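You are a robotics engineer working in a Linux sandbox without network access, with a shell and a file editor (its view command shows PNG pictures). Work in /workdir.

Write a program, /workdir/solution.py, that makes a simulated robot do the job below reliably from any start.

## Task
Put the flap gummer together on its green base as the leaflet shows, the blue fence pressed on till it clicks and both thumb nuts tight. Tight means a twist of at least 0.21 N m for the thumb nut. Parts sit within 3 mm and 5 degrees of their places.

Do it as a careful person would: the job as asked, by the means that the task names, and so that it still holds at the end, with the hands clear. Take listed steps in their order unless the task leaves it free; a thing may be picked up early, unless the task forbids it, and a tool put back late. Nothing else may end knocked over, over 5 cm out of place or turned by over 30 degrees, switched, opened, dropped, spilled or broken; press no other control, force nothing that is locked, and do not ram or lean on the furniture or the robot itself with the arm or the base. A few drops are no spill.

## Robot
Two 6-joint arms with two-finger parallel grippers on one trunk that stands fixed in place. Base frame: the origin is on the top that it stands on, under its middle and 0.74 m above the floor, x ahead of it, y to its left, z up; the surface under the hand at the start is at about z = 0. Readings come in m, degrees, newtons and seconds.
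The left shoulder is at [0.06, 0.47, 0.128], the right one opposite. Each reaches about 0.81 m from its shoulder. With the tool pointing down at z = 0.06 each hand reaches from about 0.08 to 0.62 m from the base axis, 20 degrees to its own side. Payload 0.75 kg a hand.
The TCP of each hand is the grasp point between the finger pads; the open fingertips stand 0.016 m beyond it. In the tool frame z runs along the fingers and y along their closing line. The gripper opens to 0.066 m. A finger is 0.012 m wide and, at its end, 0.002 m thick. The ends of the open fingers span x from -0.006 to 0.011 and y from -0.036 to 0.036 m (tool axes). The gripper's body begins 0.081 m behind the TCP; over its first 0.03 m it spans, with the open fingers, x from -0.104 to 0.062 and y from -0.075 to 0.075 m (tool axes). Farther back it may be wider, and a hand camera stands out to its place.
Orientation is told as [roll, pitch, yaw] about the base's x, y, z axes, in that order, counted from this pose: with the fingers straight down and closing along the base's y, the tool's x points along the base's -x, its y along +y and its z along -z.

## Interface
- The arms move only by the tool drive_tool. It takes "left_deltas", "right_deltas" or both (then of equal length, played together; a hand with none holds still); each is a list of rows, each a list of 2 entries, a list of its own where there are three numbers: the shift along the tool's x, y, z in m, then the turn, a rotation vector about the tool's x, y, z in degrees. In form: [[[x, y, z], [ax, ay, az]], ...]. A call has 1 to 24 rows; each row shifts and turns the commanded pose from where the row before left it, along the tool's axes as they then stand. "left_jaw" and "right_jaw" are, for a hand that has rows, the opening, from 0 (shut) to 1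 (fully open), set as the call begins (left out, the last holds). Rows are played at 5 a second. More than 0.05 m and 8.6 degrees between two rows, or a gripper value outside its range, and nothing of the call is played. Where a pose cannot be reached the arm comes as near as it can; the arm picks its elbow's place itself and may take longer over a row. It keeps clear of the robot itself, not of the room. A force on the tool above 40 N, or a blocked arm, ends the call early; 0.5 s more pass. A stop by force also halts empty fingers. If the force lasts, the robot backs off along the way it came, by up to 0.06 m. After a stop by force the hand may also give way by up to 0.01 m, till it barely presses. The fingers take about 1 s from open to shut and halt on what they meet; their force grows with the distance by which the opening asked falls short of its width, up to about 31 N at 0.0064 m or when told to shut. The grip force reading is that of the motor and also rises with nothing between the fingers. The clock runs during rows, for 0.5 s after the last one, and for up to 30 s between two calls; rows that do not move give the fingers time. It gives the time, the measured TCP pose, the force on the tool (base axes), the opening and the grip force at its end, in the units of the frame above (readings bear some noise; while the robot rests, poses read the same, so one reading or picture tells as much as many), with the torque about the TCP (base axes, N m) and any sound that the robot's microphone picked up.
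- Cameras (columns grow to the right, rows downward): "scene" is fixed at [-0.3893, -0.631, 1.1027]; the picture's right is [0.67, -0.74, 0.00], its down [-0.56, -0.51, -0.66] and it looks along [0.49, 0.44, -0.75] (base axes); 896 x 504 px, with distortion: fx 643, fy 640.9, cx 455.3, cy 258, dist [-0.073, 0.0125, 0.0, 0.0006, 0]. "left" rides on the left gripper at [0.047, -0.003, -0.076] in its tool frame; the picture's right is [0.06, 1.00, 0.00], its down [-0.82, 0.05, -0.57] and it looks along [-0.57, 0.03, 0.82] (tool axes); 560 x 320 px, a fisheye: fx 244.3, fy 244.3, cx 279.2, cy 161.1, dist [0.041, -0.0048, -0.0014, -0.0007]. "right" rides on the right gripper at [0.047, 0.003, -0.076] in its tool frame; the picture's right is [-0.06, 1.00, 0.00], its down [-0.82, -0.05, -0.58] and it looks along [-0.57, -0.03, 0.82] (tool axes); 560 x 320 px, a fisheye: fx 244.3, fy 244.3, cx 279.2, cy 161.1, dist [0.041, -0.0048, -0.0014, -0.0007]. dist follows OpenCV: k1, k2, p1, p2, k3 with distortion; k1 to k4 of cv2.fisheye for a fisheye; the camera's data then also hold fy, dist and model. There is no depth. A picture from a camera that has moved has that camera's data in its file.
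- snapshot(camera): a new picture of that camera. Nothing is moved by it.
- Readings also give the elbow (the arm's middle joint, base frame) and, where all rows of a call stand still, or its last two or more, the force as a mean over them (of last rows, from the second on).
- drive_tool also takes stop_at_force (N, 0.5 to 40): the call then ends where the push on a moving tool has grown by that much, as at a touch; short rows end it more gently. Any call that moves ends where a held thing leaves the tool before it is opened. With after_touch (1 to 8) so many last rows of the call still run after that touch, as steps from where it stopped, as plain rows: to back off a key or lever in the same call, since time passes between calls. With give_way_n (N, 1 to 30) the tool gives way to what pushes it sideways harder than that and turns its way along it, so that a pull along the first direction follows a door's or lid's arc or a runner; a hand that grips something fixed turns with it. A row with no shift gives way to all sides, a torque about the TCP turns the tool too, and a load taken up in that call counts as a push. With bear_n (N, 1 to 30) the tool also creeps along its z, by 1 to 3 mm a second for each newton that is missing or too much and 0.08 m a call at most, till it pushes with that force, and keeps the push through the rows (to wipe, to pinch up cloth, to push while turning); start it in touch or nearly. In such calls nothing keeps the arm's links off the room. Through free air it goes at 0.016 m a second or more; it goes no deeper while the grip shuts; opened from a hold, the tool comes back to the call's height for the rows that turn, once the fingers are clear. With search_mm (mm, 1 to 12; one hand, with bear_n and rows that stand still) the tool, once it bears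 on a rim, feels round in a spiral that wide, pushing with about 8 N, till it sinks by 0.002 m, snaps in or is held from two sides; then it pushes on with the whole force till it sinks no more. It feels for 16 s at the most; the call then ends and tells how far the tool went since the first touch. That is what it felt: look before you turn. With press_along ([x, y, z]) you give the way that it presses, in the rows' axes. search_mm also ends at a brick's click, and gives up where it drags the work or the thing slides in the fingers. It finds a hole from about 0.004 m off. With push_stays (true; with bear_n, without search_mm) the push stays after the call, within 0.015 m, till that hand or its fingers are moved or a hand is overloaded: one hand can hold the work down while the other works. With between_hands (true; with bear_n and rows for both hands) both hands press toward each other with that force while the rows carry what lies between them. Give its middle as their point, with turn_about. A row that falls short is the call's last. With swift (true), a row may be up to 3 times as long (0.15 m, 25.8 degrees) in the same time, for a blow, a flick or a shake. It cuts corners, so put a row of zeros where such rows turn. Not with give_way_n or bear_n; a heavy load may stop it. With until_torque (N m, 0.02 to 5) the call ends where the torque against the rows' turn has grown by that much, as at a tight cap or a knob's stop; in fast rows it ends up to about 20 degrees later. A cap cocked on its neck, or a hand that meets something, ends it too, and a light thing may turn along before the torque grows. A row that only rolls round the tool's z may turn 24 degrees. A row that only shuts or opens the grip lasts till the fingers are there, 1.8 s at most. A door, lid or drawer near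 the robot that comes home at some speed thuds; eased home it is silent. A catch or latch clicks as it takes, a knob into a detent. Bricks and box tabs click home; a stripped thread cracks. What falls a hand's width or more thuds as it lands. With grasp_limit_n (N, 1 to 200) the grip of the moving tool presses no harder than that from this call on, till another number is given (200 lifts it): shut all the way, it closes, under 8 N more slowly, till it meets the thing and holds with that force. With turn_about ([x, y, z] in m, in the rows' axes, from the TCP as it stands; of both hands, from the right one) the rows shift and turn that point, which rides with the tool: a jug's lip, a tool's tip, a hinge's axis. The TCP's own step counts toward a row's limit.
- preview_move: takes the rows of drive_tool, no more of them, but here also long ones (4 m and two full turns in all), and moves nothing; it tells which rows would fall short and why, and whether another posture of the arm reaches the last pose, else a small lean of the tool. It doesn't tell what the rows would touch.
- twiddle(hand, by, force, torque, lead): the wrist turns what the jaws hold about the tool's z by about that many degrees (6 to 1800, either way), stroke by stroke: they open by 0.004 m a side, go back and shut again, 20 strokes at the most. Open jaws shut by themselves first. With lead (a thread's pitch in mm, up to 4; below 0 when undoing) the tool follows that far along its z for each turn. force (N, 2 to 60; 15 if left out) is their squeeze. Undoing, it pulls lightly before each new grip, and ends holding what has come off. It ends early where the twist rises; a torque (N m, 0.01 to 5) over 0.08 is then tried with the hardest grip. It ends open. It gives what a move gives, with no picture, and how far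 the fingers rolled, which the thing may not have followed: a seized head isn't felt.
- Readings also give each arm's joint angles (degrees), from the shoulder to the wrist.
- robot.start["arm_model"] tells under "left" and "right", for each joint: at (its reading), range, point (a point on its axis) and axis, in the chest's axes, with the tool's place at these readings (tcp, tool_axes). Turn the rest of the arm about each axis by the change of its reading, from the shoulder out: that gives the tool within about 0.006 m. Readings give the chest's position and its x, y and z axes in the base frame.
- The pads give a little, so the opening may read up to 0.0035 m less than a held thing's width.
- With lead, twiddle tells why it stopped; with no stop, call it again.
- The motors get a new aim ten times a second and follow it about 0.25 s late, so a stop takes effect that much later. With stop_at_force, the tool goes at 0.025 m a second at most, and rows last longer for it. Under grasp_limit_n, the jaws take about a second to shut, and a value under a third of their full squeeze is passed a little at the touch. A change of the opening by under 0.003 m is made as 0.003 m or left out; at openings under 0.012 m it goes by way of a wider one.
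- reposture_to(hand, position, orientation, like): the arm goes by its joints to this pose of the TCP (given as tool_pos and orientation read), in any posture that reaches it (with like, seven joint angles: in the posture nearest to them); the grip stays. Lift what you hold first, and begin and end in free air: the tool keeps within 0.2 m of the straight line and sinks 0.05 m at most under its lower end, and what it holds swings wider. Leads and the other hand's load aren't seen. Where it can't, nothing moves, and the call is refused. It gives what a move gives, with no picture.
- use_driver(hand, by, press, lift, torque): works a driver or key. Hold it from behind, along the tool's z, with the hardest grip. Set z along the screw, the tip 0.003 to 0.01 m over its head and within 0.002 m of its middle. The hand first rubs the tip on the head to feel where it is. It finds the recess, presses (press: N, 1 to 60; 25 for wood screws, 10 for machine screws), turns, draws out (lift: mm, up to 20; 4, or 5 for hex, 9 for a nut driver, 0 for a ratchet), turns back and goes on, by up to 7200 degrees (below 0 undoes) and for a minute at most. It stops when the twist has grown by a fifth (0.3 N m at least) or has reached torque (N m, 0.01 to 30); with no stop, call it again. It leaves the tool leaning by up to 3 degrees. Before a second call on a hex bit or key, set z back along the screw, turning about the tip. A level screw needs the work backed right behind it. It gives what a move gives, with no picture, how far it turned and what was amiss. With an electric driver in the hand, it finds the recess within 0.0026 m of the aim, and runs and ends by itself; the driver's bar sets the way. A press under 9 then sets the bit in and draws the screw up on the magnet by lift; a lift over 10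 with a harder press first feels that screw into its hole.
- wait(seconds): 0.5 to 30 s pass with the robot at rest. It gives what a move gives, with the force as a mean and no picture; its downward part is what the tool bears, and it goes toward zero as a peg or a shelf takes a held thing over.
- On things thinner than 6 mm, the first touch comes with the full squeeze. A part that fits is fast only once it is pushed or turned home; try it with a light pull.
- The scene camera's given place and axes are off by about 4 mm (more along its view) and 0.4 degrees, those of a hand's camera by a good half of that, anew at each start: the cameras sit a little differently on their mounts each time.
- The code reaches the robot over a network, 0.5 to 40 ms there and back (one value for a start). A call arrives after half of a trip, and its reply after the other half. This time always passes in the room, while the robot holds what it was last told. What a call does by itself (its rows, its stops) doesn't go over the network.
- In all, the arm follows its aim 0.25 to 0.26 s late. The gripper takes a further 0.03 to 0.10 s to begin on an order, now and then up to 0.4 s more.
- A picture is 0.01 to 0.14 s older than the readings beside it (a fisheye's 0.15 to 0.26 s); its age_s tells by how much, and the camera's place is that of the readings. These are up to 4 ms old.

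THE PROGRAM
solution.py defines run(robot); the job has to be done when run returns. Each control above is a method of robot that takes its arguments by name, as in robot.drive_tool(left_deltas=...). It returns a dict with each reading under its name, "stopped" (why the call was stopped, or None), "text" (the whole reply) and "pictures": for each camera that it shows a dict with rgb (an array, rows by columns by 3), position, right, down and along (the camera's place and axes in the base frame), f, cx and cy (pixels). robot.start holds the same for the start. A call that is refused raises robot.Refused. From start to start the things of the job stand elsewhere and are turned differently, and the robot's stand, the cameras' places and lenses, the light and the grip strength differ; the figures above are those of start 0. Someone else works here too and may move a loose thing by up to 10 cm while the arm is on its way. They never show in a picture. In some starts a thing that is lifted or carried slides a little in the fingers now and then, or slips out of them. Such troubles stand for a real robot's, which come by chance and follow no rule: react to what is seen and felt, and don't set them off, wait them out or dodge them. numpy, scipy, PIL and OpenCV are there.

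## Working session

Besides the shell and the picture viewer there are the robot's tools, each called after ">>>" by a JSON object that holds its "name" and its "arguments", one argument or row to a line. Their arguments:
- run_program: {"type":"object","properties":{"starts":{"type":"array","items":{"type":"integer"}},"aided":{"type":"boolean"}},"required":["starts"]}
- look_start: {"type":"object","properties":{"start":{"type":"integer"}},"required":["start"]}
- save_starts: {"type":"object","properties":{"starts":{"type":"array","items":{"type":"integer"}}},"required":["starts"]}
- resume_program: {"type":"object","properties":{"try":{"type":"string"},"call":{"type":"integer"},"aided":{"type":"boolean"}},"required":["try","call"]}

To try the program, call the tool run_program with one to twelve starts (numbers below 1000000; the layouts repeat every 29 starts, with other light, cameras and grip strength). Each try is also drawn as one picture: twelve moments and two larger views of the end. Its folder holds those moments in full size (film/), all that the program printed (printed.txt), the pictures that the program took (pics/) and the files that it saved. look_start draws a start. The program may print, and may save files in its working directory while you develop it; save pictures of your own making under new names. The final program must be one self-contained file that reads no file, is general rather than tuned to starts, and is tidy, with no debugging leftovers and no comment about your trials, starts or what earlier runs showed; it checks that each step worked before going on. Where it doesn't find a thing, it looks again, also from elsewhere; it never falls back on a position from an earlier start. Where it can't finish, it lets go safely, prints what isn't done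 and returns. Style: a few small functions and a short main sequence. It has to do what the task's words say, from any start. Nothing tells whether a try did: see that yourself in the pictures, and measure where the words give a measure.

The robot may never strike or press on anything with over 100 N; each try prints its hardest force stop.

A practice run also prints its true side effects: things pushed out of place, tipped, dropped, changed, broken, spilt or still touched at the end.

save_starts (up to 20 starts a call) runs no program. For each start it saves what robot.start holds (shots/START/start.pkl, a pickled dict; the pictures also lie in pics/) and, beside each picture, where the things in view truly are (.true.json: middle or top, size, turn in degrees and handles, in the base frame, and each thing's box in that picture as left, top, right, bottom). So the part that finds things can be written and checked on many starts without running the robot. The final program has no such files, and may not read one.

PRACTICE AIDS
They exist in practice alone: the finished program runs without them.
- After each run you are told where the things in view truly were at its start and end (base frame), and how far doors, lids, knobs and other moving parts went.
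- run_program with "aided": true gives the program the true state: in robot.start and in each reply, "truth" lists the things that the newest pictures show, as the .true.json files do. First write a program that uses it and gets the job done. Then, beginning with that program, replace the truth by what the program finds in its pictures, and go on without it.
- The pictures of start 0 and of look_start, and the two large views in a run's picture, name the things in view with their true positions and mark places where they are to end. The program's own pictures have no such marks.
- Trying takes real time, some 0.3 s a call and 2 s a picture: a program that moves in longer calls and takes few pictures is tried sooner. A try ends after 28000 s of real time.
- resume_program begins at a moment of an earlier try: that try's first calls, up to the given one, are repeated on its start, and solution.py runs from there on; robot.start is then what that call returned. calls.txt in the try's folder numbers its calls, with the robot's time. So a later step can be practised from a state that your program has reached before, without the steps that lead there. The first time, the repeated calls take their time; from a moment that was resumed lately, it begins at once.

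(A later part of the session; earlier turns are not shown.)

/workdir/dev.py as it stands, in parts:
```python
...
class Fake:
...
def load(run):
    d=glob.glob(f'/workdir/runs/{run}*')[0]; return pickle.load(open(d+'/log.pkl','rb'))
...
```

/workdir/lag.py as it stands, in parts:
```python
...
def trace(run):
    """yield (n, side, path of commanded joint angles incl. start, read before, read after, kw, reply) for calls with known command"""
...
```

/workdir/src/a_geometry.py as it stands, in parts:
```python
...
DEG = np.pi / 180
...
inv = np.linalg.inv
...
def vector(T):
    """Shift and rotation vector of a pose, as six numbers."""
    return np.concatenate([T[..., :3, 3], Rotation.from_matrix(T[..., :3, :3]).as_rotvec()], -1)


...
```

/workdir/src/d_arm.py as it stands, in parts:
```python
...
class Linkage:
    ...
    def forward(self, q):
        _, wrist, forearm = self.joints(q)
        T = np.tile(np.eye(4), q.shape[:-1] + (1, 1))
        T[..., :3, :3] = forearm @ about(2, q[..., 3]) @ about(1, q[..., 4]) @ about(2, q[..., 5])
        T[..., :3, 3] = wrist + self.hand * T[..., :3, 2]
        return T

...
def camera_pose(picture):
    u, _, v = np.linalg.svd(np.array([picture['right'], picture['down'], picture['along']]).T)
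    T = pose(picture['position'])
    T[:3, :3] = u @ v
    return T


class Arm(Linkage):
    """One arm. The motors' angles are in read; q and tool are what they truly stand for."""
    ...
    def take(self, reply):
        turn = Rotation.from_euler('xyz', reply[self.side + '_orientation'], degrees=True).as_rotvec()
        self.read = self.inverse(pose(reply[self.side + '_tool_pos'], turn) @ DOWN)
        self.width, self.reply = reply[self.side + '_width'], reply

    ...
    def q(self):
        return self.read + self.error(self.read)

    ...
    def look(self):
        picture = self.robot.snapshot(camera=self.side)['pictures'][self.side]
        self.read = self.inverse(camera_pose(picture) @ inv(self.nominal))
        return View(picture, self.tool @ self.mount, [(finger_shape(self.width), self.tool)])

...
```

```bash
cd /workdir && cat > t.py <<'E'
from lag import *
np.set_printoptions(precision=2,suppress=True,linewidth=250,formatter={'float':lambda x:'%5.2f'%x})
st,log=load('016_start22'); arm=Arm(Fake(st),'left')
tr={n:x for n,*x in trace('016_start22')}
prev=None
for n in list(range(102,125))+list(range(163,201)):
    name,kw,r=log[n-1]
    if name=='snapshot':
        arm.robot.pic=r['pictures']['left']; arm.look(); print(n,'snap',' '*43,(arm.read-prev)/DEG, (arm.forward(arm.read)[:3,3]-arm.forward(prev)[:3,3])*1e3); prev=arm.read; continue
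    arm.take(r); side,q,b,a,kw,r=tr[n]
    if prev is None: prev=b
    print(n,'%.1f'%r['t'],len(q)-1,'dc',(q[-1]-q[0])/DEG,(a-prev)/DEG,(arm.forward(a)[:3,3]-arm.forward(prev)[:3,3])*1e3,'lag',(q[-1]-a)/DEG); prev=a
E
python t.py
```

```text
102 191.0 3 dc [-0.83  1.21  0.18  0.86 -0.81 -1.24] [-0.18  1.00  0.46  0.05 -1.10 -0.19] [-1.10 -0.50 -9.30] lag [-0.41 -0.20  0.06  0.16 -0.27 -0.22]
103 snap                                             [ 0.15  0.07 -0.10 -0.12  0.02  0.16] [ 0.88  0.10 -0.03]
104 191.9 1 dc [ 0.47 -0.47 -0.83 -0.70  0.84  1.14] [-0.13  0.01 -0.13 -0.27  0.89  0.40] [-2.78  0.80  0.33] lag [ 0.05 -0.75 -0.54 -0.16 -0.34  0.35]
105 192.7 1 dc [-0.10  0.00 -0.10  0.71 -0.49 -1.16] [-0.01 -0.01 -0.27  0.77 -0.44 -1.06] [ 3.60 -1.30  1.50] lag [-0.03 -0.74 -0.36 -0.21 -0.39  0.26]
106 193.4 1 dc [-0.01 -0.01 -0.21 -0.32  0.83  0.68] [ 0.05  0.01 -0.03 -0.37  0.48  0.67] [-1.50  0.80 -0.10] lag [-0.09 -0.75 -0.55 -0.15 -0.05  0.27]
107 snap                                             [ 0.06  0.06 -0.04 -0.06 -0.09  0.07] [ 0.47 -0.23 -0.21]
108 194.3 1 dc [ 0.09  0.06 -0.06 -0.32 -0.22  0.18] [-0.06 -0.06 -0.05  0.06  0.18 -0.08] [-0.37  0.03  0.61] lag [ 0.01 -0.69 -0.52 -0.47 -0.36  0.45]
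109 195.1 1 dc [-0.05 -0.04 -0.04 -0.01 -0.18 -0.37] [ 0.01 -0.03  0.04 -0.20 -0.38  0.01] [ 0.30 -1.20  0.20] lag [-0.05 -0.70 -0.59 -0.28 -0.16  0.07]
110 195.8 1 dc [ 0.01 -0.03  0.03  0.19  0.36  0.14] [-0.03  0.02  0.00  0.03  0.48 -0.12] [-1.10  1.30 -0.30] lag [-0.02 -0.74 -0.57 -0.12 -0.28  0.34]
111 196.6 1 dc [-0.02  0.01  0.00  0.11 -0.28  0.20] [ 0.00 -0.03 -0.02  0.12 -0.30  0.02] [ 1.00 -0.70  0.40] lag [-0.04 -0.70 -0.55 -0.13 -0.27  0.51]
112 snap                                             [ 0.09  0.10 -0.15 -0.11  0.02  0.18] [ 0.66 -0.36 -0.03]
113 197.4 1 dc [ 0.09  0.07 -0.16 -0.38  0.30  0.00] [-0.12 -0.10  0.14 -0.15  0.03 -0.07] [-1.56 -0.14  0.03] lag [ 0.08 -0.63 -0.70 -0.25 -0.02  0.41]
114 198.2 1 dc [-0.09 -0.07  0.11  0.50 -0.34 -0.58] [ 0.04 -0.02  0.00  0.01  0.01 -0.07] [ 0.20  0.20  0.10] lag [-0.04 -0.68 -0.60  0.24 -0.37 -0.10]
115 198.9 1 dc [ 0.03 -0.01  0.00  0.08 -0.05  0.31] [ 0.01  0.02  0.01  0.12 -0.37  0.04] [ 1.10 -0.70 -0.10] lag [-0.03 -0.72 -0.60  0.20 -0.04  0.17]
116 199.7 1 dc [ 0.01  0.02  0.01  0.02  0.23 -0.01] [-0.00  0.02 -0.05  0.08  0.11 -0.04] [ 0.10  0.20  0.10] lag [-0.02 -0.72 -0.54  0.14  0.08  0.20]
117 200.4 1 dc [-0.00  0.01 -0.04 -0.16  0.15  0.17] [-0.02 -0.02 -0.09  0.02  0.61 -0.01] [-1.00  1.20  0.40] lag [-0.00 -0.68 -0.50 -0.04 -0.38  0.38]
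118 201.2 1 dc [-0.01 -0.02 -0.07  0.14 -0.07 -0.26] [ 0.05  0.03 -0.02  0.02 -0.28  0.13] [ 1.00 -0.60  0.00] lag [-0.07 -0.72 -0.54  0.08 -0.16 -0.00]
119 snap                                             [ 0.07  0.09 -0.17 -0.05  0.02  0.09] [ 0.78 -0.48  0.18]
120 202.1 1 dc [ 0.10  0.10 -0.18 -0.60  0.23  0.43] [-0.07 -0.10  0.15 -0.29 -0.01  0.09] [-1.48 -0.22  0.02] lag [ 0.04 -0.61 -0.71 -0.18  0.06  0.25]
121 202.8 1 dc [-0.05 -0.07  0.11  0.56 -0.12 -0.56] [-0.03 -0.01 -0.01  0.17  0.03 -0.12] [ 0.20  0.20  0.10] lag [ 0.02 -0.67 -0.58  0.21 -0.09 -0.19]
122 snap                                             [ 0.08  0.12 -0.19 -0.13  0.06  0.20] [ 0.70 -0.49  0.04]
123 203.7 1 dc [ 0.06  0.11 -0.20 -0.21  0.35  0.09] [-0.07 -0.12  0.17  0.12 -0.04 -0.19] [-0.60  0.49  0.06] lag [ 0.07 -0.56 -0.76  0.00  0.23 -0.11]
124 205.1 4 dc [-0.05  2.50  0.14 -0.05 -0.28  0.28] [ 0.05  1.47 -0.58  0.02  0.25 -0.02] [ 0.70 -0.20 -8.20] lag [-0.04  0.47 -0.04 -0.07 -0.29  0.19]
163 245.3 5 dc [-0.86  0.68  4.34  0.45 -3.29 -1.91] [ 0.87 -23.11  5.47 15.65 12.79 85.37] [ 5.10 85.70 132.50] lag [-0.09 -0.31  0.13 -0.31 -0.33  0.27]
164 snap                                             [ 0.13  0.15 -0.21 -0.24  0.03  0.22] [ 0.56 -0.60  0.02]
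165 246.3 1 dc [ 0.27 -0.17 -0.85  0.10  0.88 -0.11] [-0.13 -0.15  0.16  0.22  0.87 -0.19] [-2.16  3.00 -0.22] lag [ 0.18 -0.49 -0.67 -0.19 -0.35  0.13]
166 247.1 1 dc [-0.10 -0.11  0.12  0.25 -0.64 -0.17] [-0.00  0.00 -0.19  0.02 -0.29 -0.07] [ 1.10 -1.50  1.20] lag [ 0.08 -0.60 -0.36  0.04 -0.70  0.02]
167 247.8 1 dc [-0.00  0.00 -0.14  0.12  0.36  0.32] [ 0.00 -0.00 -0.02 -0.00  0.02  0.01] [-0.00  0.00  0.10] lag [ 0.08 -0.59 -0.49  0.15 -0.36  0.34]
168 248.6 1 dc [ 0.00 -0.00 -0.01  0.12  0.02 -0.02] [ 0.03 -0.03  0.02  0.35 -0.05  0.09] [ 1.10  0.70  0.40] lag [ 0.05 -0.57 -0.51 -0.07 -0.29  0.23]
169 snap                                             [ 0.02  0.19 -0.26 -0.12  0.09  0.09] [ 0.42 -0.90  0.15]
170 249.6 1 dc [ 0.05  0.17 -0.25 -0.66  0.47 -0.00] [ 0.02 -0.18  0.12 -0.29  0.39 -0.14] [-1.82  1.20  0.05] lag [ 0.06 -0.41 -0.62 -0.32 -0.30  0.28]
171 250.5 1 dc [ 0.01 -0.13  0.09  0.45 -0.56  0.81] [-0.05  0.02 -0.06  0.05 -0.29  0.80] [ 0.60 -1.20  0.40] lag [ 0.12 -0.56 -0.47  0.09 -0.57  0.30]
172 251.3 1 dc [-0.04  0.01 -0.04  0.13  0.43 -0.99] [ 0.03  0.03 -0.07  0.00  0.08 -0.44] [ 0.20  0.10  0.20] lag [ 0.05 -0.58 -0.44  0.22 -0.22 -0.25]
173 snap                                             [ 0.02  0.18 -0.23 -0.16  0.02  0.09] [ 0.37 -1.09  0.07]
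174 252.5 1 dc [ 0.04  0.19 -0.29 -0.08  0.36 -0.08] [-0.02 -0.28  0.18  0.11  0.44 -0.13] [-1.27  2.19  0.63] lag [ 0.10 -0.28 -0.68  0.20 -0.32 -0.30]
175 253.2 1 dc [-0.02 -0.20  0.13  0.09 -0.56 -0.17] [-0.02  0.10 -0.11  0.20 -0.21 -0.48] [ 1.20 -0.80  0.30] lag [ 0.10 -0.58 -0.43  0.08 -0.67  0.00]
176 snap                                             [ 0.08  0.16 -0.26 -0.21  0.07  0.21] [ 0.45 -0.86  0.25]
177 254.2 1 dc [ 0.06  0.23 -0.35 -0.08  0.71  1.25] [-0.01 -0.17  0.18  0.14  0.07  0.49] [-0.35  1.16  0.15] lag [ 0.09 -0.35 -0.69  0.07 -0.10  0.56]
178 snap                                             [ 0.01  0.16 -0.24 -0.06  0.10  0.07] [ 0.45 -0.73  0.25]
179 255.4 2 dc [ 0.43 -0.50  1.63 -0.63 -1.52 -0.88] [ 0.33 -0.20  0.82 -0.45 -1.01 -0.26] [-0.15  0.73 -3.25] lag [ 0.18 -0.80  0.36 -0.04 -0.70 -0.13]
180 snap                                             [ 0.02  0.19 -0.25 -0.13  0.10  0.07] [ 0.33 -0.85  0.06]
181 256.4 1 dc [-0.12  0.52 -1.11 -0.10  0.98  1.15] [-0.03 -0.14  0.09  0.05  0.58  0.56] [-1.43  2.05  0.14] lag [ 0.07 -0.33 -0.59 -0.06 -0.40  0.40]
182 257.2 1 dc [-0.02 -0.10  0.07  0.07 -0.58 -0.85] [-0.00 -0.00 -0.03  0.08 -0.53 -0.32] [ 1.30 -1.50  0.50] lag [ 0.05 -0.43 -0.50 -0.08 -0.45 -0.13]
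183 258.1 1 dc [-0.00 -0.00 -0.02 -0.23  0.40  0.24] [ 0.02 -0.01 -0.04 -0.42  0.38  0.00] [-1.60  0.30 -0.20] lag [ 0.03 -0.42 -0.47  0.11 -0.43  0.11]
184 258.8 1 dc [ 0.02 -0.01 -0.03  0.27 -0.21  0.28] [-0.06 -0.07  0.03  0.41 -0.29 -0.02] [ 1.20 -0.20  0.70] lag [ 0.11 -0.36 -0.54 -0.04 -0.36  0.41]
185 260.1 4 dc [-0.05  2.48  0.03  0.01 -0.05 -0.19] [ 0.10  1.42 -0.25  0.03  0.13  0.13] [ 1.70 -0.90 -7.60] lag [-0.04  0.70 -0.25 -0.06 -0.54  0.09]
186 261.3 3 dc [ 0.10 -1.73 -1.86 -0.08  1.25  0.68] [-0.00  0.02 -1.28 -0.01  0.86  0.10] [ 1.90 -2.10  6.70] lag [ 0.07 -1.04 -0.83 -0.12 -0.15  0.67]
187 snap                                             [ 0.02  0.20 -0.24 -0.14  0.02  0.04] [ 0.45 -1.07 -0.05]
188 262.5 2 dc [-0.54 -1.13  2.92  0.47 -1.61 -1.42] [-0.10 -1.13  2.27  0.33 -1.48 -0.46] [-3.65  4.57 -4.65] lag [-0.39 -1.24  0.05  0.15 -0.30 -0.33]
189 snap                                             [ 0.12  0.20 -0.26 -0.22  0.05  0.19] [ 0.69 -0.78  0.06]
190 263.5 1 dc [ 0.51  0.92 -0.88 -0.57  0.16  0.22] [-0.01 -0.21  0.26 -0.20 -0.06 -0.20] [-1.29  0.48 -0.26] lag [ 0.01 -0.30 -0.82 -0.00 -0.13 -0.09]
191 snap                                             [ 0.01  0.14 -0.19 -0.12  0.06  0.04] [ 0.23 -0.73  0.06]
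192 264.6 1 dc [ 0.01 -0.02  0.01 -0.00  0.09  0.84] [-0.07 -0.12  0.10  0.18  0.10  0.28] [-0.33  0.73  0.34] lag [ 0.07 -0.34 -0.72 -0.07 -0.19  0.42]
193 snap                                             [ 0.02  0.17 -0.20 -0.22  0.03  0.17] [ 0.12 -1.02 -0.11]
194 265.6 1 dc [-0.03  0.07 -0.13  0.05  0.13 -0.63] [-0.04 -0.20  0.22  0.18 -0.07 -0.27] [-0.32  0.82  0.21] lag [ 0.07 -0.23 -0.86  0.03 -0.02 -0.11]
195 snap                                             [ 0.04  0.22 -0.26 -0.17  0.09  0.14] [ 0.43 -0.92 -0.12]
196 266.6 1 dc [ 0.01  0.07 -0.10  0.05  0.14 -0.05] [ 0.01 -0.07 -0.06  0.10  0.35 -0.02] [-0.23  1.02  0.72] lag [ 0.03 -0.31 -0.64  0.15 -0.31 -0.29]
197 snap                                             [ 0.00  0.15 -0.20 -0.12  0.07  0.02] [ 0.23 -0.81  0.04]
198 267.6 1 dc [ 0.01  0.10 -0.25  0.03  0.30 -0.03] [-0.04 -0.11  0.10  0.19  0.11 -0.17] [-0.23  0.91  0.26] lag [ 0.07 -0.25 -0.79  0.11 -0.19 -0.18]
199 snap                                             [ 0.03  0.13 -0.18 -0.19  0.02  0.15] [ 0.18 -0.85  0.05]
200 269.1 3 dc [ 0.00  2.03 -0.10 -0.27 -0.08  0.47] [ 0.04  1.92 -0.00  0.24  0.05 -0.09] [ 1.52 -0.25 -11.95] lag [ 0.00 -0.26 -0.71 -0.21 -0.34  0.23]
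```

```bash
cd /workdir && cat > t.py <<'E'
from lag import *
np.set_printoptions(precision=2,suppress=True,linewidth=250,formatter={'float':lambda x:'%5.2f'%x})
for run in ('016_start22','016_start1','016_start6','016_start0'):
  st,log=load(run); arms={h:Arm(Fake(st),h) for h in('left','right')}
  D={'left':[],'right':[]}
  for n,(name,kw,r) in enumerate(log):
    if name=='snapshot':
        a=arms[kw['camera']]; D[a.side].append(vector(inv(a.forward(a.read))@camera_pose(r['pictures'][a.side])@inv(a.nominal))*[1e3,1e3,1e3,57.3,57.3,57.3])
        last=r
    elif not isinstance(r,str):
        for a in arms.values(): a.take(r)
  for h in D: print(run,h,len(D[h]),np.median(D[h],0),1.48*np.median(abs(D[h]-np.median(D[h],0)),0),np.std(D[h],0))
print({k:v for k,v in last.items() if k not in('pictures','truth')}); print({k:v for k,v in last['pictures'][a.side].items() if k!='rgb'})
o=pickle.load(open('runs/015_start4/lag.pkl','rb'))
for (s,tag,c,r,j,t),(_,_,c0,r0,_,_) in zip(o[48:68],o[47:]):
    print(tag,t,(c-c0)/DEG,(r-r0)/DEG,(c-r)/DEG)
E
python t.py
```

```text
016_start22 left 334 [-0.08  0.17  0.00  0.00  0.00  0.02] [ 0.30  0.34  0.16  0.06  0.08  0.04] [ 0.31  0.38  0.18  0.06  0.08  0.03]
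016_start22 right 20 [-0.04  0.19 -0.05 -0.08 -0.17  0.02] [ 0.19  0.14  0.15  0.06  0.06  0.03] [ 0.21  0.20  0.18  0.07  0.07  0.03]
016_start1 left 86 [ 0.49  0.23 -0.12 -0.03 -0.06 -0.03] [ 0.29  0.44  0.19  0.04  0.04  0.04] [ 0.28  0.39  0.17  0.04  0.04  0.03]
016_start1 right 70 [-0.05  0.01 -0.07  0.01 -0.04 -0.03] [ 0.17  0.20  0.16  0.05  0.04  0.04] [ 0.17  0.17  0.16  0.04  0.04  0.03]
016_start6 left 308 [ 0.60  0.16  0.19  0.09 -0.00 -0.02] [ 0.15  0.19  0.14  0.04  0.04  0.04] [ 0.21  0.32  0.15  0.04  0.04  0.03]
016_start6 right 20 [-0.23 -0.05  0.02  0.11 -0.06  0.02] [ 0.15  0.20  0.11  0.03  0.06  0.04] [ 0.16  0.19  0.11  0.05  0.05  0.03]
016_start0 left 265 [ 0.06  0.39 -0.11 -0.09  0.04  0.04] [ 0.26  0.23  0.17  0.05  0.05  0.04] [ 0.36  0.36  0.17  0.05  0.05  0.03]
016_start0 right 30 [ 0.19 -0.23  0.00 -0.06  0.15 -0.03] [ 0.16  0.13  0.13  0.05  0.05  0.04] [ 0.18  0.16  0.16  0.06  0.06  0.03]
{'stopped': None, 'text': 'taken', 'taken': ''}Traceback (most recent call last):
  File "/workdir/t.py", line 13, in <module>
    print({k:v for k,v in last.items() if k not in('pictures','truth')}); print({k:v for k,v in last['pictures'][a.side].items() if k!='rgb'})
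                                                                                                ~~~~~~~~~~~~~~~~^^^^^^^^
KeyError: 'right'
```

```bash
cd /workdir && for s in 0 1 6 12 19 22; do echo == $s; grep -A14 "MOVE gumming" runs/016_start$s/printed.txt | grep "width\|MOVE" | head -4 | cut -c1-200; done; grep -A60 "MOVE gumming" runs/016_start12/printed.txt | grep -v "trim\|  base" | head -70 | cut -c1-150; python - <<'E'
import pickle
A=pickle.load(open('/workdir/alltruth.pkl','rb'))
for n in ('rubber roller','gumming roller','paste pan','thumb nut','paper fence','bearing cap','feed board','tie bar'):
    print(n,sorted({tuple(t['size']) for s in A for t in A[s] if t['name']==n})[:4])
E
```

```text
== 0
 352 MOVE gumming roller left score -3.3 seat grip [6.9 0.0 10.7 | 0.0 -6.0 0.0] from [601.1 294.9 14.3 | -4.9 -8.9 -57.5] to [311.6 0.4 43.5 | 0.0 0.0 -89.8]
 359 MOVE gumming roller left score -1.2 seat grip [6.9 0.0 10.7 | 0.0 -6.0 0.0] from [580.6 290.3 27.1 | 0.2 0.6 -41.3] to [311.6 0.4 43.5 | 0.0 0.0 -89.8]
 368    width 35.3 [-0.8 0.0 -1.4 | 0.0 -0.7 0.0]
 452 MOVE gumming roller left score -1.2 seat grip [6.9 0.0 10.7 | 0.0 -6.0 0.0] from [421.2 229.0 21.7 | -0.5 0.4 95.2] to [311.6 0.4 43.5 | 0.0 0.0 -89.8]
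== 1
 308 MOVE gumming roller left score -0.9 seat grip [8.0 0.0 10.0 | 0.0 0.0 0.0] from [201.8 372.4 29.8 | -1.1 -1.2 -86.0] to [266.5 99.2 43.5 | -0.0 -0.0 -90.2]
 319    width 35.5 [-0.4 0.0 -1.2 | 0.0 -0.9 0.0]
 453 MOVE gumming roller left score -0.7 seat grip [8.0 0.0 10.0 | 0.0 0.0 0.0] from [268.3 569.3 21.8 | 0.6 -1.5 43.1] to [266.5 99.2 43.5 | -0.0 -0.0 -90.2]
 463    width 35.5 [0.6 0.0 -0.6 | 0.0 -1.0 0.0]
== 6
 193 MOVE gumming roller left score -1.5 seat grip [9.0 0.0 10.1 | 0.0 6.0 0.0] from [74.5 248.0 18.4 | -1.5 -2.7 -56.9] to [314.4 52.2 43.5 | -0.0 -0.0 -90.2]
 203    width 35.5 [-0.3 0.0 -0.5 | 0.0 -0.7 0.0]
 352 MOVE gumming roller left score -0.7 seat grip [8.0 0.0 10.0 | 0.0 0.0 0.0] from [150.7 236.7 14.0 | -0.7 0.2 152.0] to [314.4 52.2 43.5 | -0.0 -0.0 -90.2]
 362    width 35.5 [-0.3 0.0 0.0 | 0.0 -0.4 0.0]
== 12
 220 MOVE gumming roller left score -1.0 seat grip [8.0 0.0 10.0 | 0.0 0.0 0.0] from [213.7 292.5 21.8 | -0.0 0.3 7.9] to [267.5 -1.2 43.5 | -0.0 -0.0 -90.2]
 231    width 35.5 [0.3 0.0 0.3 | 0.0 -0.5 0.0]
== 19
 360 MOVE gumming roller left score -0.7 seat grip [8.0 0.0 10.0 | 0.0 0.0 0.0] from [198.4 264.0 24.3 | -3.5 0.0 178.5] to [323.6 49.4 43.5 | -0.0 -0.0 -90.1]
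 374    width 35.4 [0.3 0.0 -1.7 | 0.0 1.3 0.0]
 499 MOVE gumming roller left score -0.7 seat grip [8.0 0.0 10.0 | 0.0 0.0 0.0] from [559.7 468.0 24.8 | 0.7 0.4 -119.5] to [323.6 49.4 43.5 | -0.0 -0.0 -90.1]
 510    width 35.4 [-1.5 0.0 -0.3 | 0.0 1.9 0.0]
== 22
 340 MOVE gumming roller left score -0.9 seat grip [8.0 0.0 10.0 | 0.0 0.0 0.0] from [135.3 316.4 17.7 | 0.0 0.7 -6.2] to [309.2 148.1 43.5 | 0.0 0.0 -89.8]
 349    width 35.3 [0.2 0.0 -0.9 | 0.0 -1.1 0.0]
 220 MOVE gumming roller left score -1.0 seat grip [8.0 0.0 10.0 | 0.0 0.0 0.0] from [213.7 292.5 21.8 | -0.0 0.3 7.9] to [267.5 -1.2 43.5 | -0.0 -0.0
 223    follow 0.96 0.73 240 [-3.3 2.3 3.1 | -1.7 2.0 0.4]
 225    follow 0.91 0.73 287 [0.3 0.4 0.8 | -2.6 0.2 -0.0]
 227    follow 0.89 0.70 279 [-0.1 0.4 0.8 | -0.1 -0.1 0.1]
 230    grasp miss [0.9 0.6 0.7 | 0.3 -0.3 0.1]
 231    width 35.5 [0.3 0.0 0.3 | 0.0 -0.5 0.0]
 233    held 0.82 256 [0.2 -0.1 -0.7 | 0.0 -0.1 -0.0]
 235    held 0.82 254 [0.1 -0.1 -1.8 | 0.0 0.8 -0.0]
 235   over entry [1.2 -2.4 90.0 | 0.2 1.1 -0.2]
 237    held 0.81 122 [0.2 -0.3 -1.5 | 0.0 0.7 -0.1]
 237   over entry [1.5 -1.4 14.3 | -0.0 0.2 -0.1]
 239    held 0.65 82 [0.2 0.1 -1.9 | -0.0 1.1 -0.0]
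 239    held wide 0.70 82 [0.2 -0.1 0.9 | 0.0 -0.8 -0.1]
 239   over entry [-0.7 -1.1 2.8 | -0.1 0.6 -0.4]
 244    held 0.60 78 [0.2 0.1 -1.5 | -0.0 0.8 -0.0]
 244    held wide 0.76 91 [0.1 -0.1 0.9 | 0.0 -0.7 -0.1]
 244   over entry [-0.8 0.8 -1.5 | 0.4 -1.1 0.3]
 246    held 0.60 73 [0.1 -0.0 0.9 | 0.0 -0.7 -0.1]
 246    held wide 0.62 75 [0.1 -0.1 0.8 | 0.0 -0.7 -0.1]
 246   over entry [-1.2 -0.9 4.7 | -0.3 0.1 -0.4]
 251    held 0.63 82 [0.1 0.0 1.2 | -0.0 -0.9 0.0]
 251    held wide 0.63 84 [0.1 0.0 1.3 | -0.0 -1.0 0.0]
 251   over entry [0.2 0.4 3.5 | 0.2 -0.6 -0.0]
 252   dipped [-0.2 -0.2 -3.7 | -0.1 0.2 -0.1] F [-0.1, 0.4, -2.5] 
 253    lowered -2 [0.3 0.0 2.9 | 0.0 -0.1 -0.0] F [1.1, -1.8, 8.2] 
 254    lowered -5 [0.6 0.0 2.8 | 0.0 -0.3 -0.0] F [0.6, -2.5, 10.9] 
 255    lowered -8 [0.9 0.1 2.7 | 0.4 -0.8 -0.0] F [0.0, 1.0, 11.9] 
 257    held 0.38 42 [0.2 -0.1 2.1 | 0.0 -1.4 0.1]
 257    held wide 0.70 69 [-0.8 -0.0 1.5 | 0.0 1.5 -0.1]
 257   in seat [1.7 0.3 2.3 | 0.3 1.8 -0.1]
 259    held 0.73 87 [-0.8 -0.0 1.6 | 0.0 1.6 -0.0]
 259    held wide 0.73 88 [-0.8 -0.0 1.6 | 0.0 1.6 -0.0]
 259   over entry [-0.6 -0.6 0.0 | 0.0 2.6 -0.1]
 261    held 0.73 88 [-0.8 -0.0 1.5 | -0.0 1.6 -0.1]
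 261    held wide 0.71 87 [-0.8 -0.0 1.5 | 0.0 1.7 -0.1]
 261   over entry [-1.3 -0.5 -1.8 | -0.1 0.7 0.1]
 263    held 0.58 87 [-0.7 0.1 1.1 | -0.0 1.9 -0.1]
 263    held wide 0.56 84 [-0.7 0.2 0.9 | -0.0 2.0 -0.0]
rubber roller [(0.166, 0.036, 0.036)]
gumming roller [(0.183, 0.042, 0.042)]
paste pan [(0.1, 0.052, 0.022)]
thumb nut [(0.031, 0.031, 0.015)]
paper fence [(0.014, 0.044, 0.016)]
bearing cap [(0.018, 0.056, 0.016)]
feed board [(0.14, 0.048, 0.02)]
tie bar [(0.176, 0.024, 0.01)]
```

```bash
cd /workdir && for s in 12 22; do echo == $s; grep -A400 "MOVE feed board" runs/016_start$s/printed.txt | grep -v "trim\|  base\|held\|follow\|over entry" | head -64 | cut -c1-230; done
```

```text
== 12
 286 MOVE feed board left score -0.0 seat grip [-3.0 0.0 18.0 | 0.0 0.0 180.0] from [386.5 436.2 1.1 | 0.0 0.0 72.3] to [207.5 -1.8 52.0 | 0.0 0.0 89.8]
 293    grasp miss [1.1 0.7 0.3 | -1.0 0.3 0.1]
 294    width 47.0 [0.9 0.0 0.4 | 0.0 0.3 0.0]
 316   dipped [0.2 0.6 -4.3 | 1.5 -0.6 0.1] F [-2.0, 1.7, 0.6] 
 317    lowered -2 [-0.6 1.2 2.6 | 0.0 0.4 -0.1] F [1.7, -7.6, 0.1] 
 318    lowered -5 [0.5 1.0 -3.0 | 0.0 0.3 0.0] F [-0.3, -1.9, 7.7] 
 320   in seat [0.7 0.0 -3.2 | 0.2 0.2 -0.2]
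 324   check base 0.67 part 0.97 0.53 227 [0.2 0.1 -1.9 | -1.0 -0.3 0.0]
 324 MOVE delivery board left score -0.2 seat grip [-1.9 0.0 18.7 | 9.4 0.0 179.8] from [487.7 400.1 2.4 | 0.0 0.0 93.5] to [327.5 -2.1 52.0 | 0.0 0.0 89.8]
 332    grasp miss [0.3 -0.0 0.0 | -0.4 -0.2 -0.4]
 333    width 47.4 [0.3 -0.0 -1.1 | -0.0 -0.2 0.0]
 347   dipped [-0.1 0.5 -7.4 | 1.7 -0.9 0.1] F [-2.7, 2.9, -0.5] 
 348    lowered -2 [-0.3 0.1 0.4 | 0.1 0.2 0.1] F [4.1, -6.7, 0.1] 
 350   in seat [-0.0 -0.5 0.8 | -0.0 0.1 0.0]
 354   check base 0.87 part 0.95 0.89 203 [0.7 -0.3 0.4 | 0.2 -1.0 0.1]
 354 MOVE paper fence right score -2.2 seat grip [4.0 0.0 20.1 | 0.0 6.0 0.0] from [323.1 -183.5 -1.6 | 0.0 0.0 172.9] to [206.9 56.8 62.0 | 0.0 0.0 -0.1]
 363    grasp miss [0.6 -2.7 -0.9 | 1.3 0.7 0.2]
 364    width 12.9 [0.3 0.0 0.0 | 0.0 0.8 0.0]
 374   dipped [0.4 1.1 -1.1 | -0.1 -0.4 0.1] F [0.5, 0.9, 1.2] 
 379   dipped [-0.0 0.3 -3.4 | -0.7 -0.1 -0.0] F [0.3, -2.0, 0.7] 
 380    lowered -2 [1.0 0.9 -1.5 | 0.1 -0.3 -0.0] F [2.8, 11.7, 0.2] 
 382   in seat [1.2 0.7 4.2 | 0.3 -0.1 0.1]
 383 !! drive_tool F [-0.7, 2.3, 11.1] {'heard': 'snap'}
 383       bear 10 {} F [-0.7, 2.3, 11.1] {'heard': 'snap'}
 383   pressed [1.0 1.1 -0.3 | 1.4 -0.2 -0.1]
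 385       bear 20 {} F [-2.7, -7.6, 21.0] 
 385   pressed [1.2 1.6 -0.7 | 2.5 -0.5 -0.2]
 387       bear 28 {} F [-3.0, -9.9, 30.3] 
 387   pressed [2.3 1.5 -6.4 | 3.0 -0.6 -0.1]
 392   check base 0.60 part 0.83 0.57 157 [4.0 -1.9 10.0 | 2.7 3.2 -1.4]
 392 MOVE bearing block right score -6.1 relay grip [13.0 0.0 41.0 | 0.0 0.0 180.0] from [228.8 -176.3 -0.3 | 0.0 0.0 61.0] to [209.9 4.8 62.0 | -0.0 -0.0 -93.3]
 400    grasp miss [-0.6 0.6 -0.5 | 0.0 -0.8 -0.1]
 401    width 17.4 [-0.6 0.0 -0.7 | 0.0 -0.8 0.0]
 409 MOVE bearing block right score -6.1 relay grip [13.0 0.0 41.0 | 0.0 0.0 180.0] from [218.1 -196.6 -0.1 | 0.0 0.0 76.8] to [209.3 -13.9 62.0 | -0.0 -0.0 -92.4]
 417    grasp miss [0.2 0.0 0.5 | 0.1 0.1 -0.1]
 418    width 17.4 [1.1 0.0 0.4 | 0.0 0.3 0.0]
 424    lowered -2 [-0.7 1.1 9.2 | 0.3 0.8 -0.1] F [-1.5, -3.0, 17.5] 
 427 MOVE bearing block left score -0.0 seat grip [13.0 0.0 41.0 | 0.0 0.0 180.0] from [210.4 -13.2 69.2 | -0.0 -0.0 -92.4] to [266.9 70.7 48.5 | 0.0 0.0 -0.1]
the bearing block is not where it was
 439 MOVE bearing block right score -6.1 relay grip [13.0 0.0 41.0 | 0.0 0.0 180.0] from [428.4 -81.9 0.7 | 0.0 0.0 45.9] to [210.3 -2.9 62.0 | -0.0 -0.0 -98.9]
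 448    grasp miss [-1.1 0.2 -0.6 | 0.0 -1.0 0.0]
 449    width 17.4 [-0.9 0.0 0.8 | 0.0 -1.0 0.0]
 455    lowered -2 [-2.0 -0.2 11.2 | -0.0 1.1 0.1] F [-2.1, -3.3, 19.1] 
 458 MOVE bearing block left score -0.0 seat grip [13.0 0.0 41.0 | 0.0 0.0 180.0] from [210.4 -0.9 71.2 | -0.0 -0.0 -98.8] to [266.9 70.7 48.5 | 0.0 0.0 -0.1]
the bearing block is not where it was
 478 MOVE bearing block right score -8.3 relay grip [0.0 4.0 33.1 | -4.7 4.7 89.9] from [486.0 -209.7 -0.1 | 0.0 0.0 86.9] to [210.1 -11.9 62.0 | 0.0 0.0 -69.8]
the bearing block is not where it was
Traceback (most recent call last):
  File "solution.py", line 1625, in run
    _run(SPY)
    ~~~~^^^^^
  File "solution.py", line 1544, in run
    fill(bench, seat)
    ~~~~^^^^^^^^^^^^^
  File "solution.py", line 1533, in fill
    raise Trouble(f'the {seat.kind.name} would not go to its place')
<run_path>.Trouble: the bearing block would not go to its place







== 22
 378 MOVE feed board left score -0.0 seat grip [-3.0 0.0 18.0 | 0.0 0.0 180.0] from [397.7 558.3 0.4 | 0.0 0.0 99.1] to [249.4 147.7 52.0 | 0.0 0.0 90.2]
 389    grasp miss [0.8 0.4 -1.1 | -0.0 1.0 -0.2]
 390    width 46.7 [0.3 0.0 -1.5 | 0.0 1.1 0.0]
 407   dipped [-0.0 1.5 -7.7 | 1.8 -2.6 0.2] F [-2.1, 4.1, 0.5] 
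 408    lowered -2 [-0.3 1.5 -1.0 | 0.3 -0.1 0.0] F [-0.5, -3.6, -0.8] 
 410   in seat [-0.6 -0.2 0.6 | 1.2 0.2 -0.1]
 414   check base 0.74 part 0.98 0.80 230 [-0.2 -0.4 -1.7 | -0.8 0.2 -0.3]
 414 MOVE delivery board left score -1.0 seat grip [0.7 0.0 19.4 | 0.0 -13.0 0.0] from [588.5 470.0 2.8 | 0.0 0.0 9.9] to [369.4 148.0 52.0 | 0.0 0.0 90.2]
the delivery board is not where it was
 419 MOVE delivery board left score -0.0 seat grip [3.0 0.0 18.0 | 0.0 0.0 0.0] from [522.4 456.7 1.9 | 0.0 0.0 9.2] to [369.4 148.0 52.0 | 0.0 0.0 90.2]
 427    grasp miss [-1.0 0.3 -0.7 | -0.3 -0.2 -0.2]
 428    width 47.1 [-1.0 0.0 -1.1 | 0.0 -0.3 0.0]
 437   dipped [0.9 -1.0 -6.1 | 1.9 -1.5 0.1] F [-1.6, 2.2, -0.1] 
 438    lowered -2 [0.8 -1.5 0.2 | -0.0 -0.4 -0.1] F [2.8, -2.3, -0.9] 
 440   in seat [-0.1 -0.7 0.7 | 0.1 0.1 -0.1]
 444   check base 0.85 part 1.00 0.95 242 [0.1 -0.6 0.4 | 0.2 0.6 -0.2]
 444 MOVE paper fence right score -3.6 relay grip [3.0 0.0 20.0 | 0.0 0.0 0.0] from [445.4 -197.8 -0.5 | 0.0 0.0 154.9] to [234.7 2.4 0.0 | 0.0 0.0 177.2]
 453    grasp miss [0.4 -1.5 0.1 | 0.9 0.3 -0.0]
 454    width 12.9 [0.4 0.0 -0.4 | 0.0 0.4 0.0]
 460    lowered -2 [-1.4 -0.3 3.4 | -0.4 0.2 -0.1] F [-1.1, 0.1, 8.8] 
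 461    lowered -5 [-1.5 -0.9 3.2 | -0.6 0.2 -0.1] F [-0.7, -3.7, 11.3] 
 462    lowered -8 [-1.5 -1.3 3.1 | -0.7 0.2 -0.0] F [-0.9, -2.3, 14.8] 
 465 MOVE paper fence left score -0.2 seat grip [3.0 0.0 20.0 | 0.0 0.0 0.0] from [236.3 3.6 1.1 | 0.0 0.0 177.2] to [248.8 205.7 62.0 | 0.0 0.0 0.3]
 475    grasp miss [-0.5 -0.9 0.2 | -0.8 0.4 -0.2]
 476    width 12.9 [-0.6 0.0 0.2 | 0.0 0.4 0.0]
 488   dipped [-0.4 0.7 -4.8 | 1.6 1.1 -0.1] F [0.2, 2.5, 0.8] 
 489    lowered -3 [0.2 -0.3 -2.5 | 0.2 0.1 -0.2] F [2.6, -2.4, -0.1] 
 491   in seat [0.3 -0.4 2.2 | 0.0 0.3 -0.3]
 492 !! drive_tool F [-1.1, 3.4, 11.8] {'heard': 'snap'}
 492       bear 10 {} F [-1.1, 3.4, 11.8] {'heard': 'snap'}
 492   pressed [0.2 0.2 -0.2 | -0.4 -0.2 -0.1]
 494       bear 20 {} F [-3.6, 8.4, 22.1] 
 494   pressed [0.5 0.2 -0.3 | -0.7 -0.5 -0.2]
 496       bear 28 {} F [-4.3, 9.6, 29.5] 
 496   pressed [1.2 0.3 -0.5 | -0.9 -0.8 -0.2]
 501   check base 0.59 part 0.90 0.80 150 [0.2 -0.4 0.6 | -0.3 0.7 -0.4]
 501 MOVE bearing block left score -3.2 seat grip [16.6 0.0 42.8 | 31.3 0.0 177.3] from [318.9 -115.3 0.1 | 0.0 0.0 109.0] to [308.7 220.0 48.5 | 0.0 0.0 0.3]
 508    grasp miss [0.2 -0.2 0.5 | -0.3 -0.3 -0.1]
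 509    width 17.5 [0.1 0.0 0.7 | -0.0 -0.2 -0.0]
 530   dipped [0.6 0.5 -6.9 | 1.7 1.5 0.0] F [-3.4, 3.2, -0.7] 
 531    lowered 47 [0.2 0.8 47.2 | 0.5 0.6 -0.1] F [0.4, 0.7, 1.7] 
 532    lowered 22 [-0.1 1.5 21.2 | 0.5 0.3 0.0] F [-1.8, 4.6, 3.7] 
 533    lowered -2 [0.0 1.6 0.3 | 0.4 0.3 -0.1] F [-1.5, 2.9, 10.7] 
 535   in seat [0.2 -0.2 0.5 | 0.5 0.4 -0.2]
 539   check base 0.79 part 0.98 0.39 115 [1.6 -0.2 1.4 | -0.1 -0.6 -0.5]
 539 MOVE bearing block right score -3.4 relay grip [19.0 0.0 41.0 | 0.0 0.0 0.0] from [455.7 -96.8 -0.4 | 0.0 0.0 101.9] to [290.8 -19.1 0.0 | 0.0 0.0 174.4]
 548    grasp miss [0.2 0.6 -0.1 | -0.8 0.5 0.0]
 549    width 17.5 [0.0 0.0 -0.1 | 0.0 0.4 0.0]
 556    lowered -2 [0.4 -0.9 3.4 | -0.4 0.0 0.1] F [-2.1, -2.2, 7.6] 
 557    lowered -5 [-0.5 -1.5 3.3 | -0.7 0.2 0.0] F [0.0, 0.6, 15.6] 
 558    lowered -8 [-0.9 -2.2 3.2 | -0.9 0.3 -0.1] F [-1.8, -1.8, 17.1] 
 561 MOVE bearing block left score -0.0 seat grip [19.0 0.0 41.0 | 0.0 0.0 0.0] from [291.8 -17.0 1.2 | 0.0 0.0 174.4] to [309.1 75.6 48.5 | 0.0 0.0 0.3]
 571    grasp miss [0.5 -0.6 -1.2 | -0.2 0.4 -0.1]
 572    width 17.5 [1.1 0.0 -0.9 | 0.0 0.6 0.0]
 582   dipped [-0.2 0.5 2.2 | -0.1 0.1 -0.1] F [-1.4, 2.3, 8.1] 
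 590   dipped [0.5 0.0 2.2 | -0.0 -0.1 -0.2] F [-3.4, 4.7, 7.4] 
 593   dipped [-0.2 1.3 1.6 | 0.9 0.6 0.0] F [-2.2, 3.8, 6.6] 
 595    lowered 14 [0.1 1.6 25.7 | -0.3 -0.4 -0.3] F [-0.3, 3.3, 4.1] 
 597   in seat [0.2 0.2 25.3 | 0.2 -0.7 -0.5]
 613   dipped [-0.1 -1.7 3.6 | 0.2 0.1 0.3] F [-3.6, 6.0, -2.4] 
 614       bear 6 {'search_mm': 3} F [4.6, -3.1, 10.4] {'the left tool went since the first touch': [0.0025, 0.0014, 0.0002]}
 630   dipped [-7.9 -0.9 2.0 | 1.2 1.0 -0.1] F [0.2, 2.9, 14.2] 
 631       bear 6 {'search_mm': 3} F [5.6, -5.7, 8.7] {'the left tool went since the first touch': [-0.0006, 0.0019, -0.0004]}
 647   dipped [-4.5 2.5 2.0 | 1.2 1.0 -1.5] F [-1.0, 1.7, 13.0] 
```

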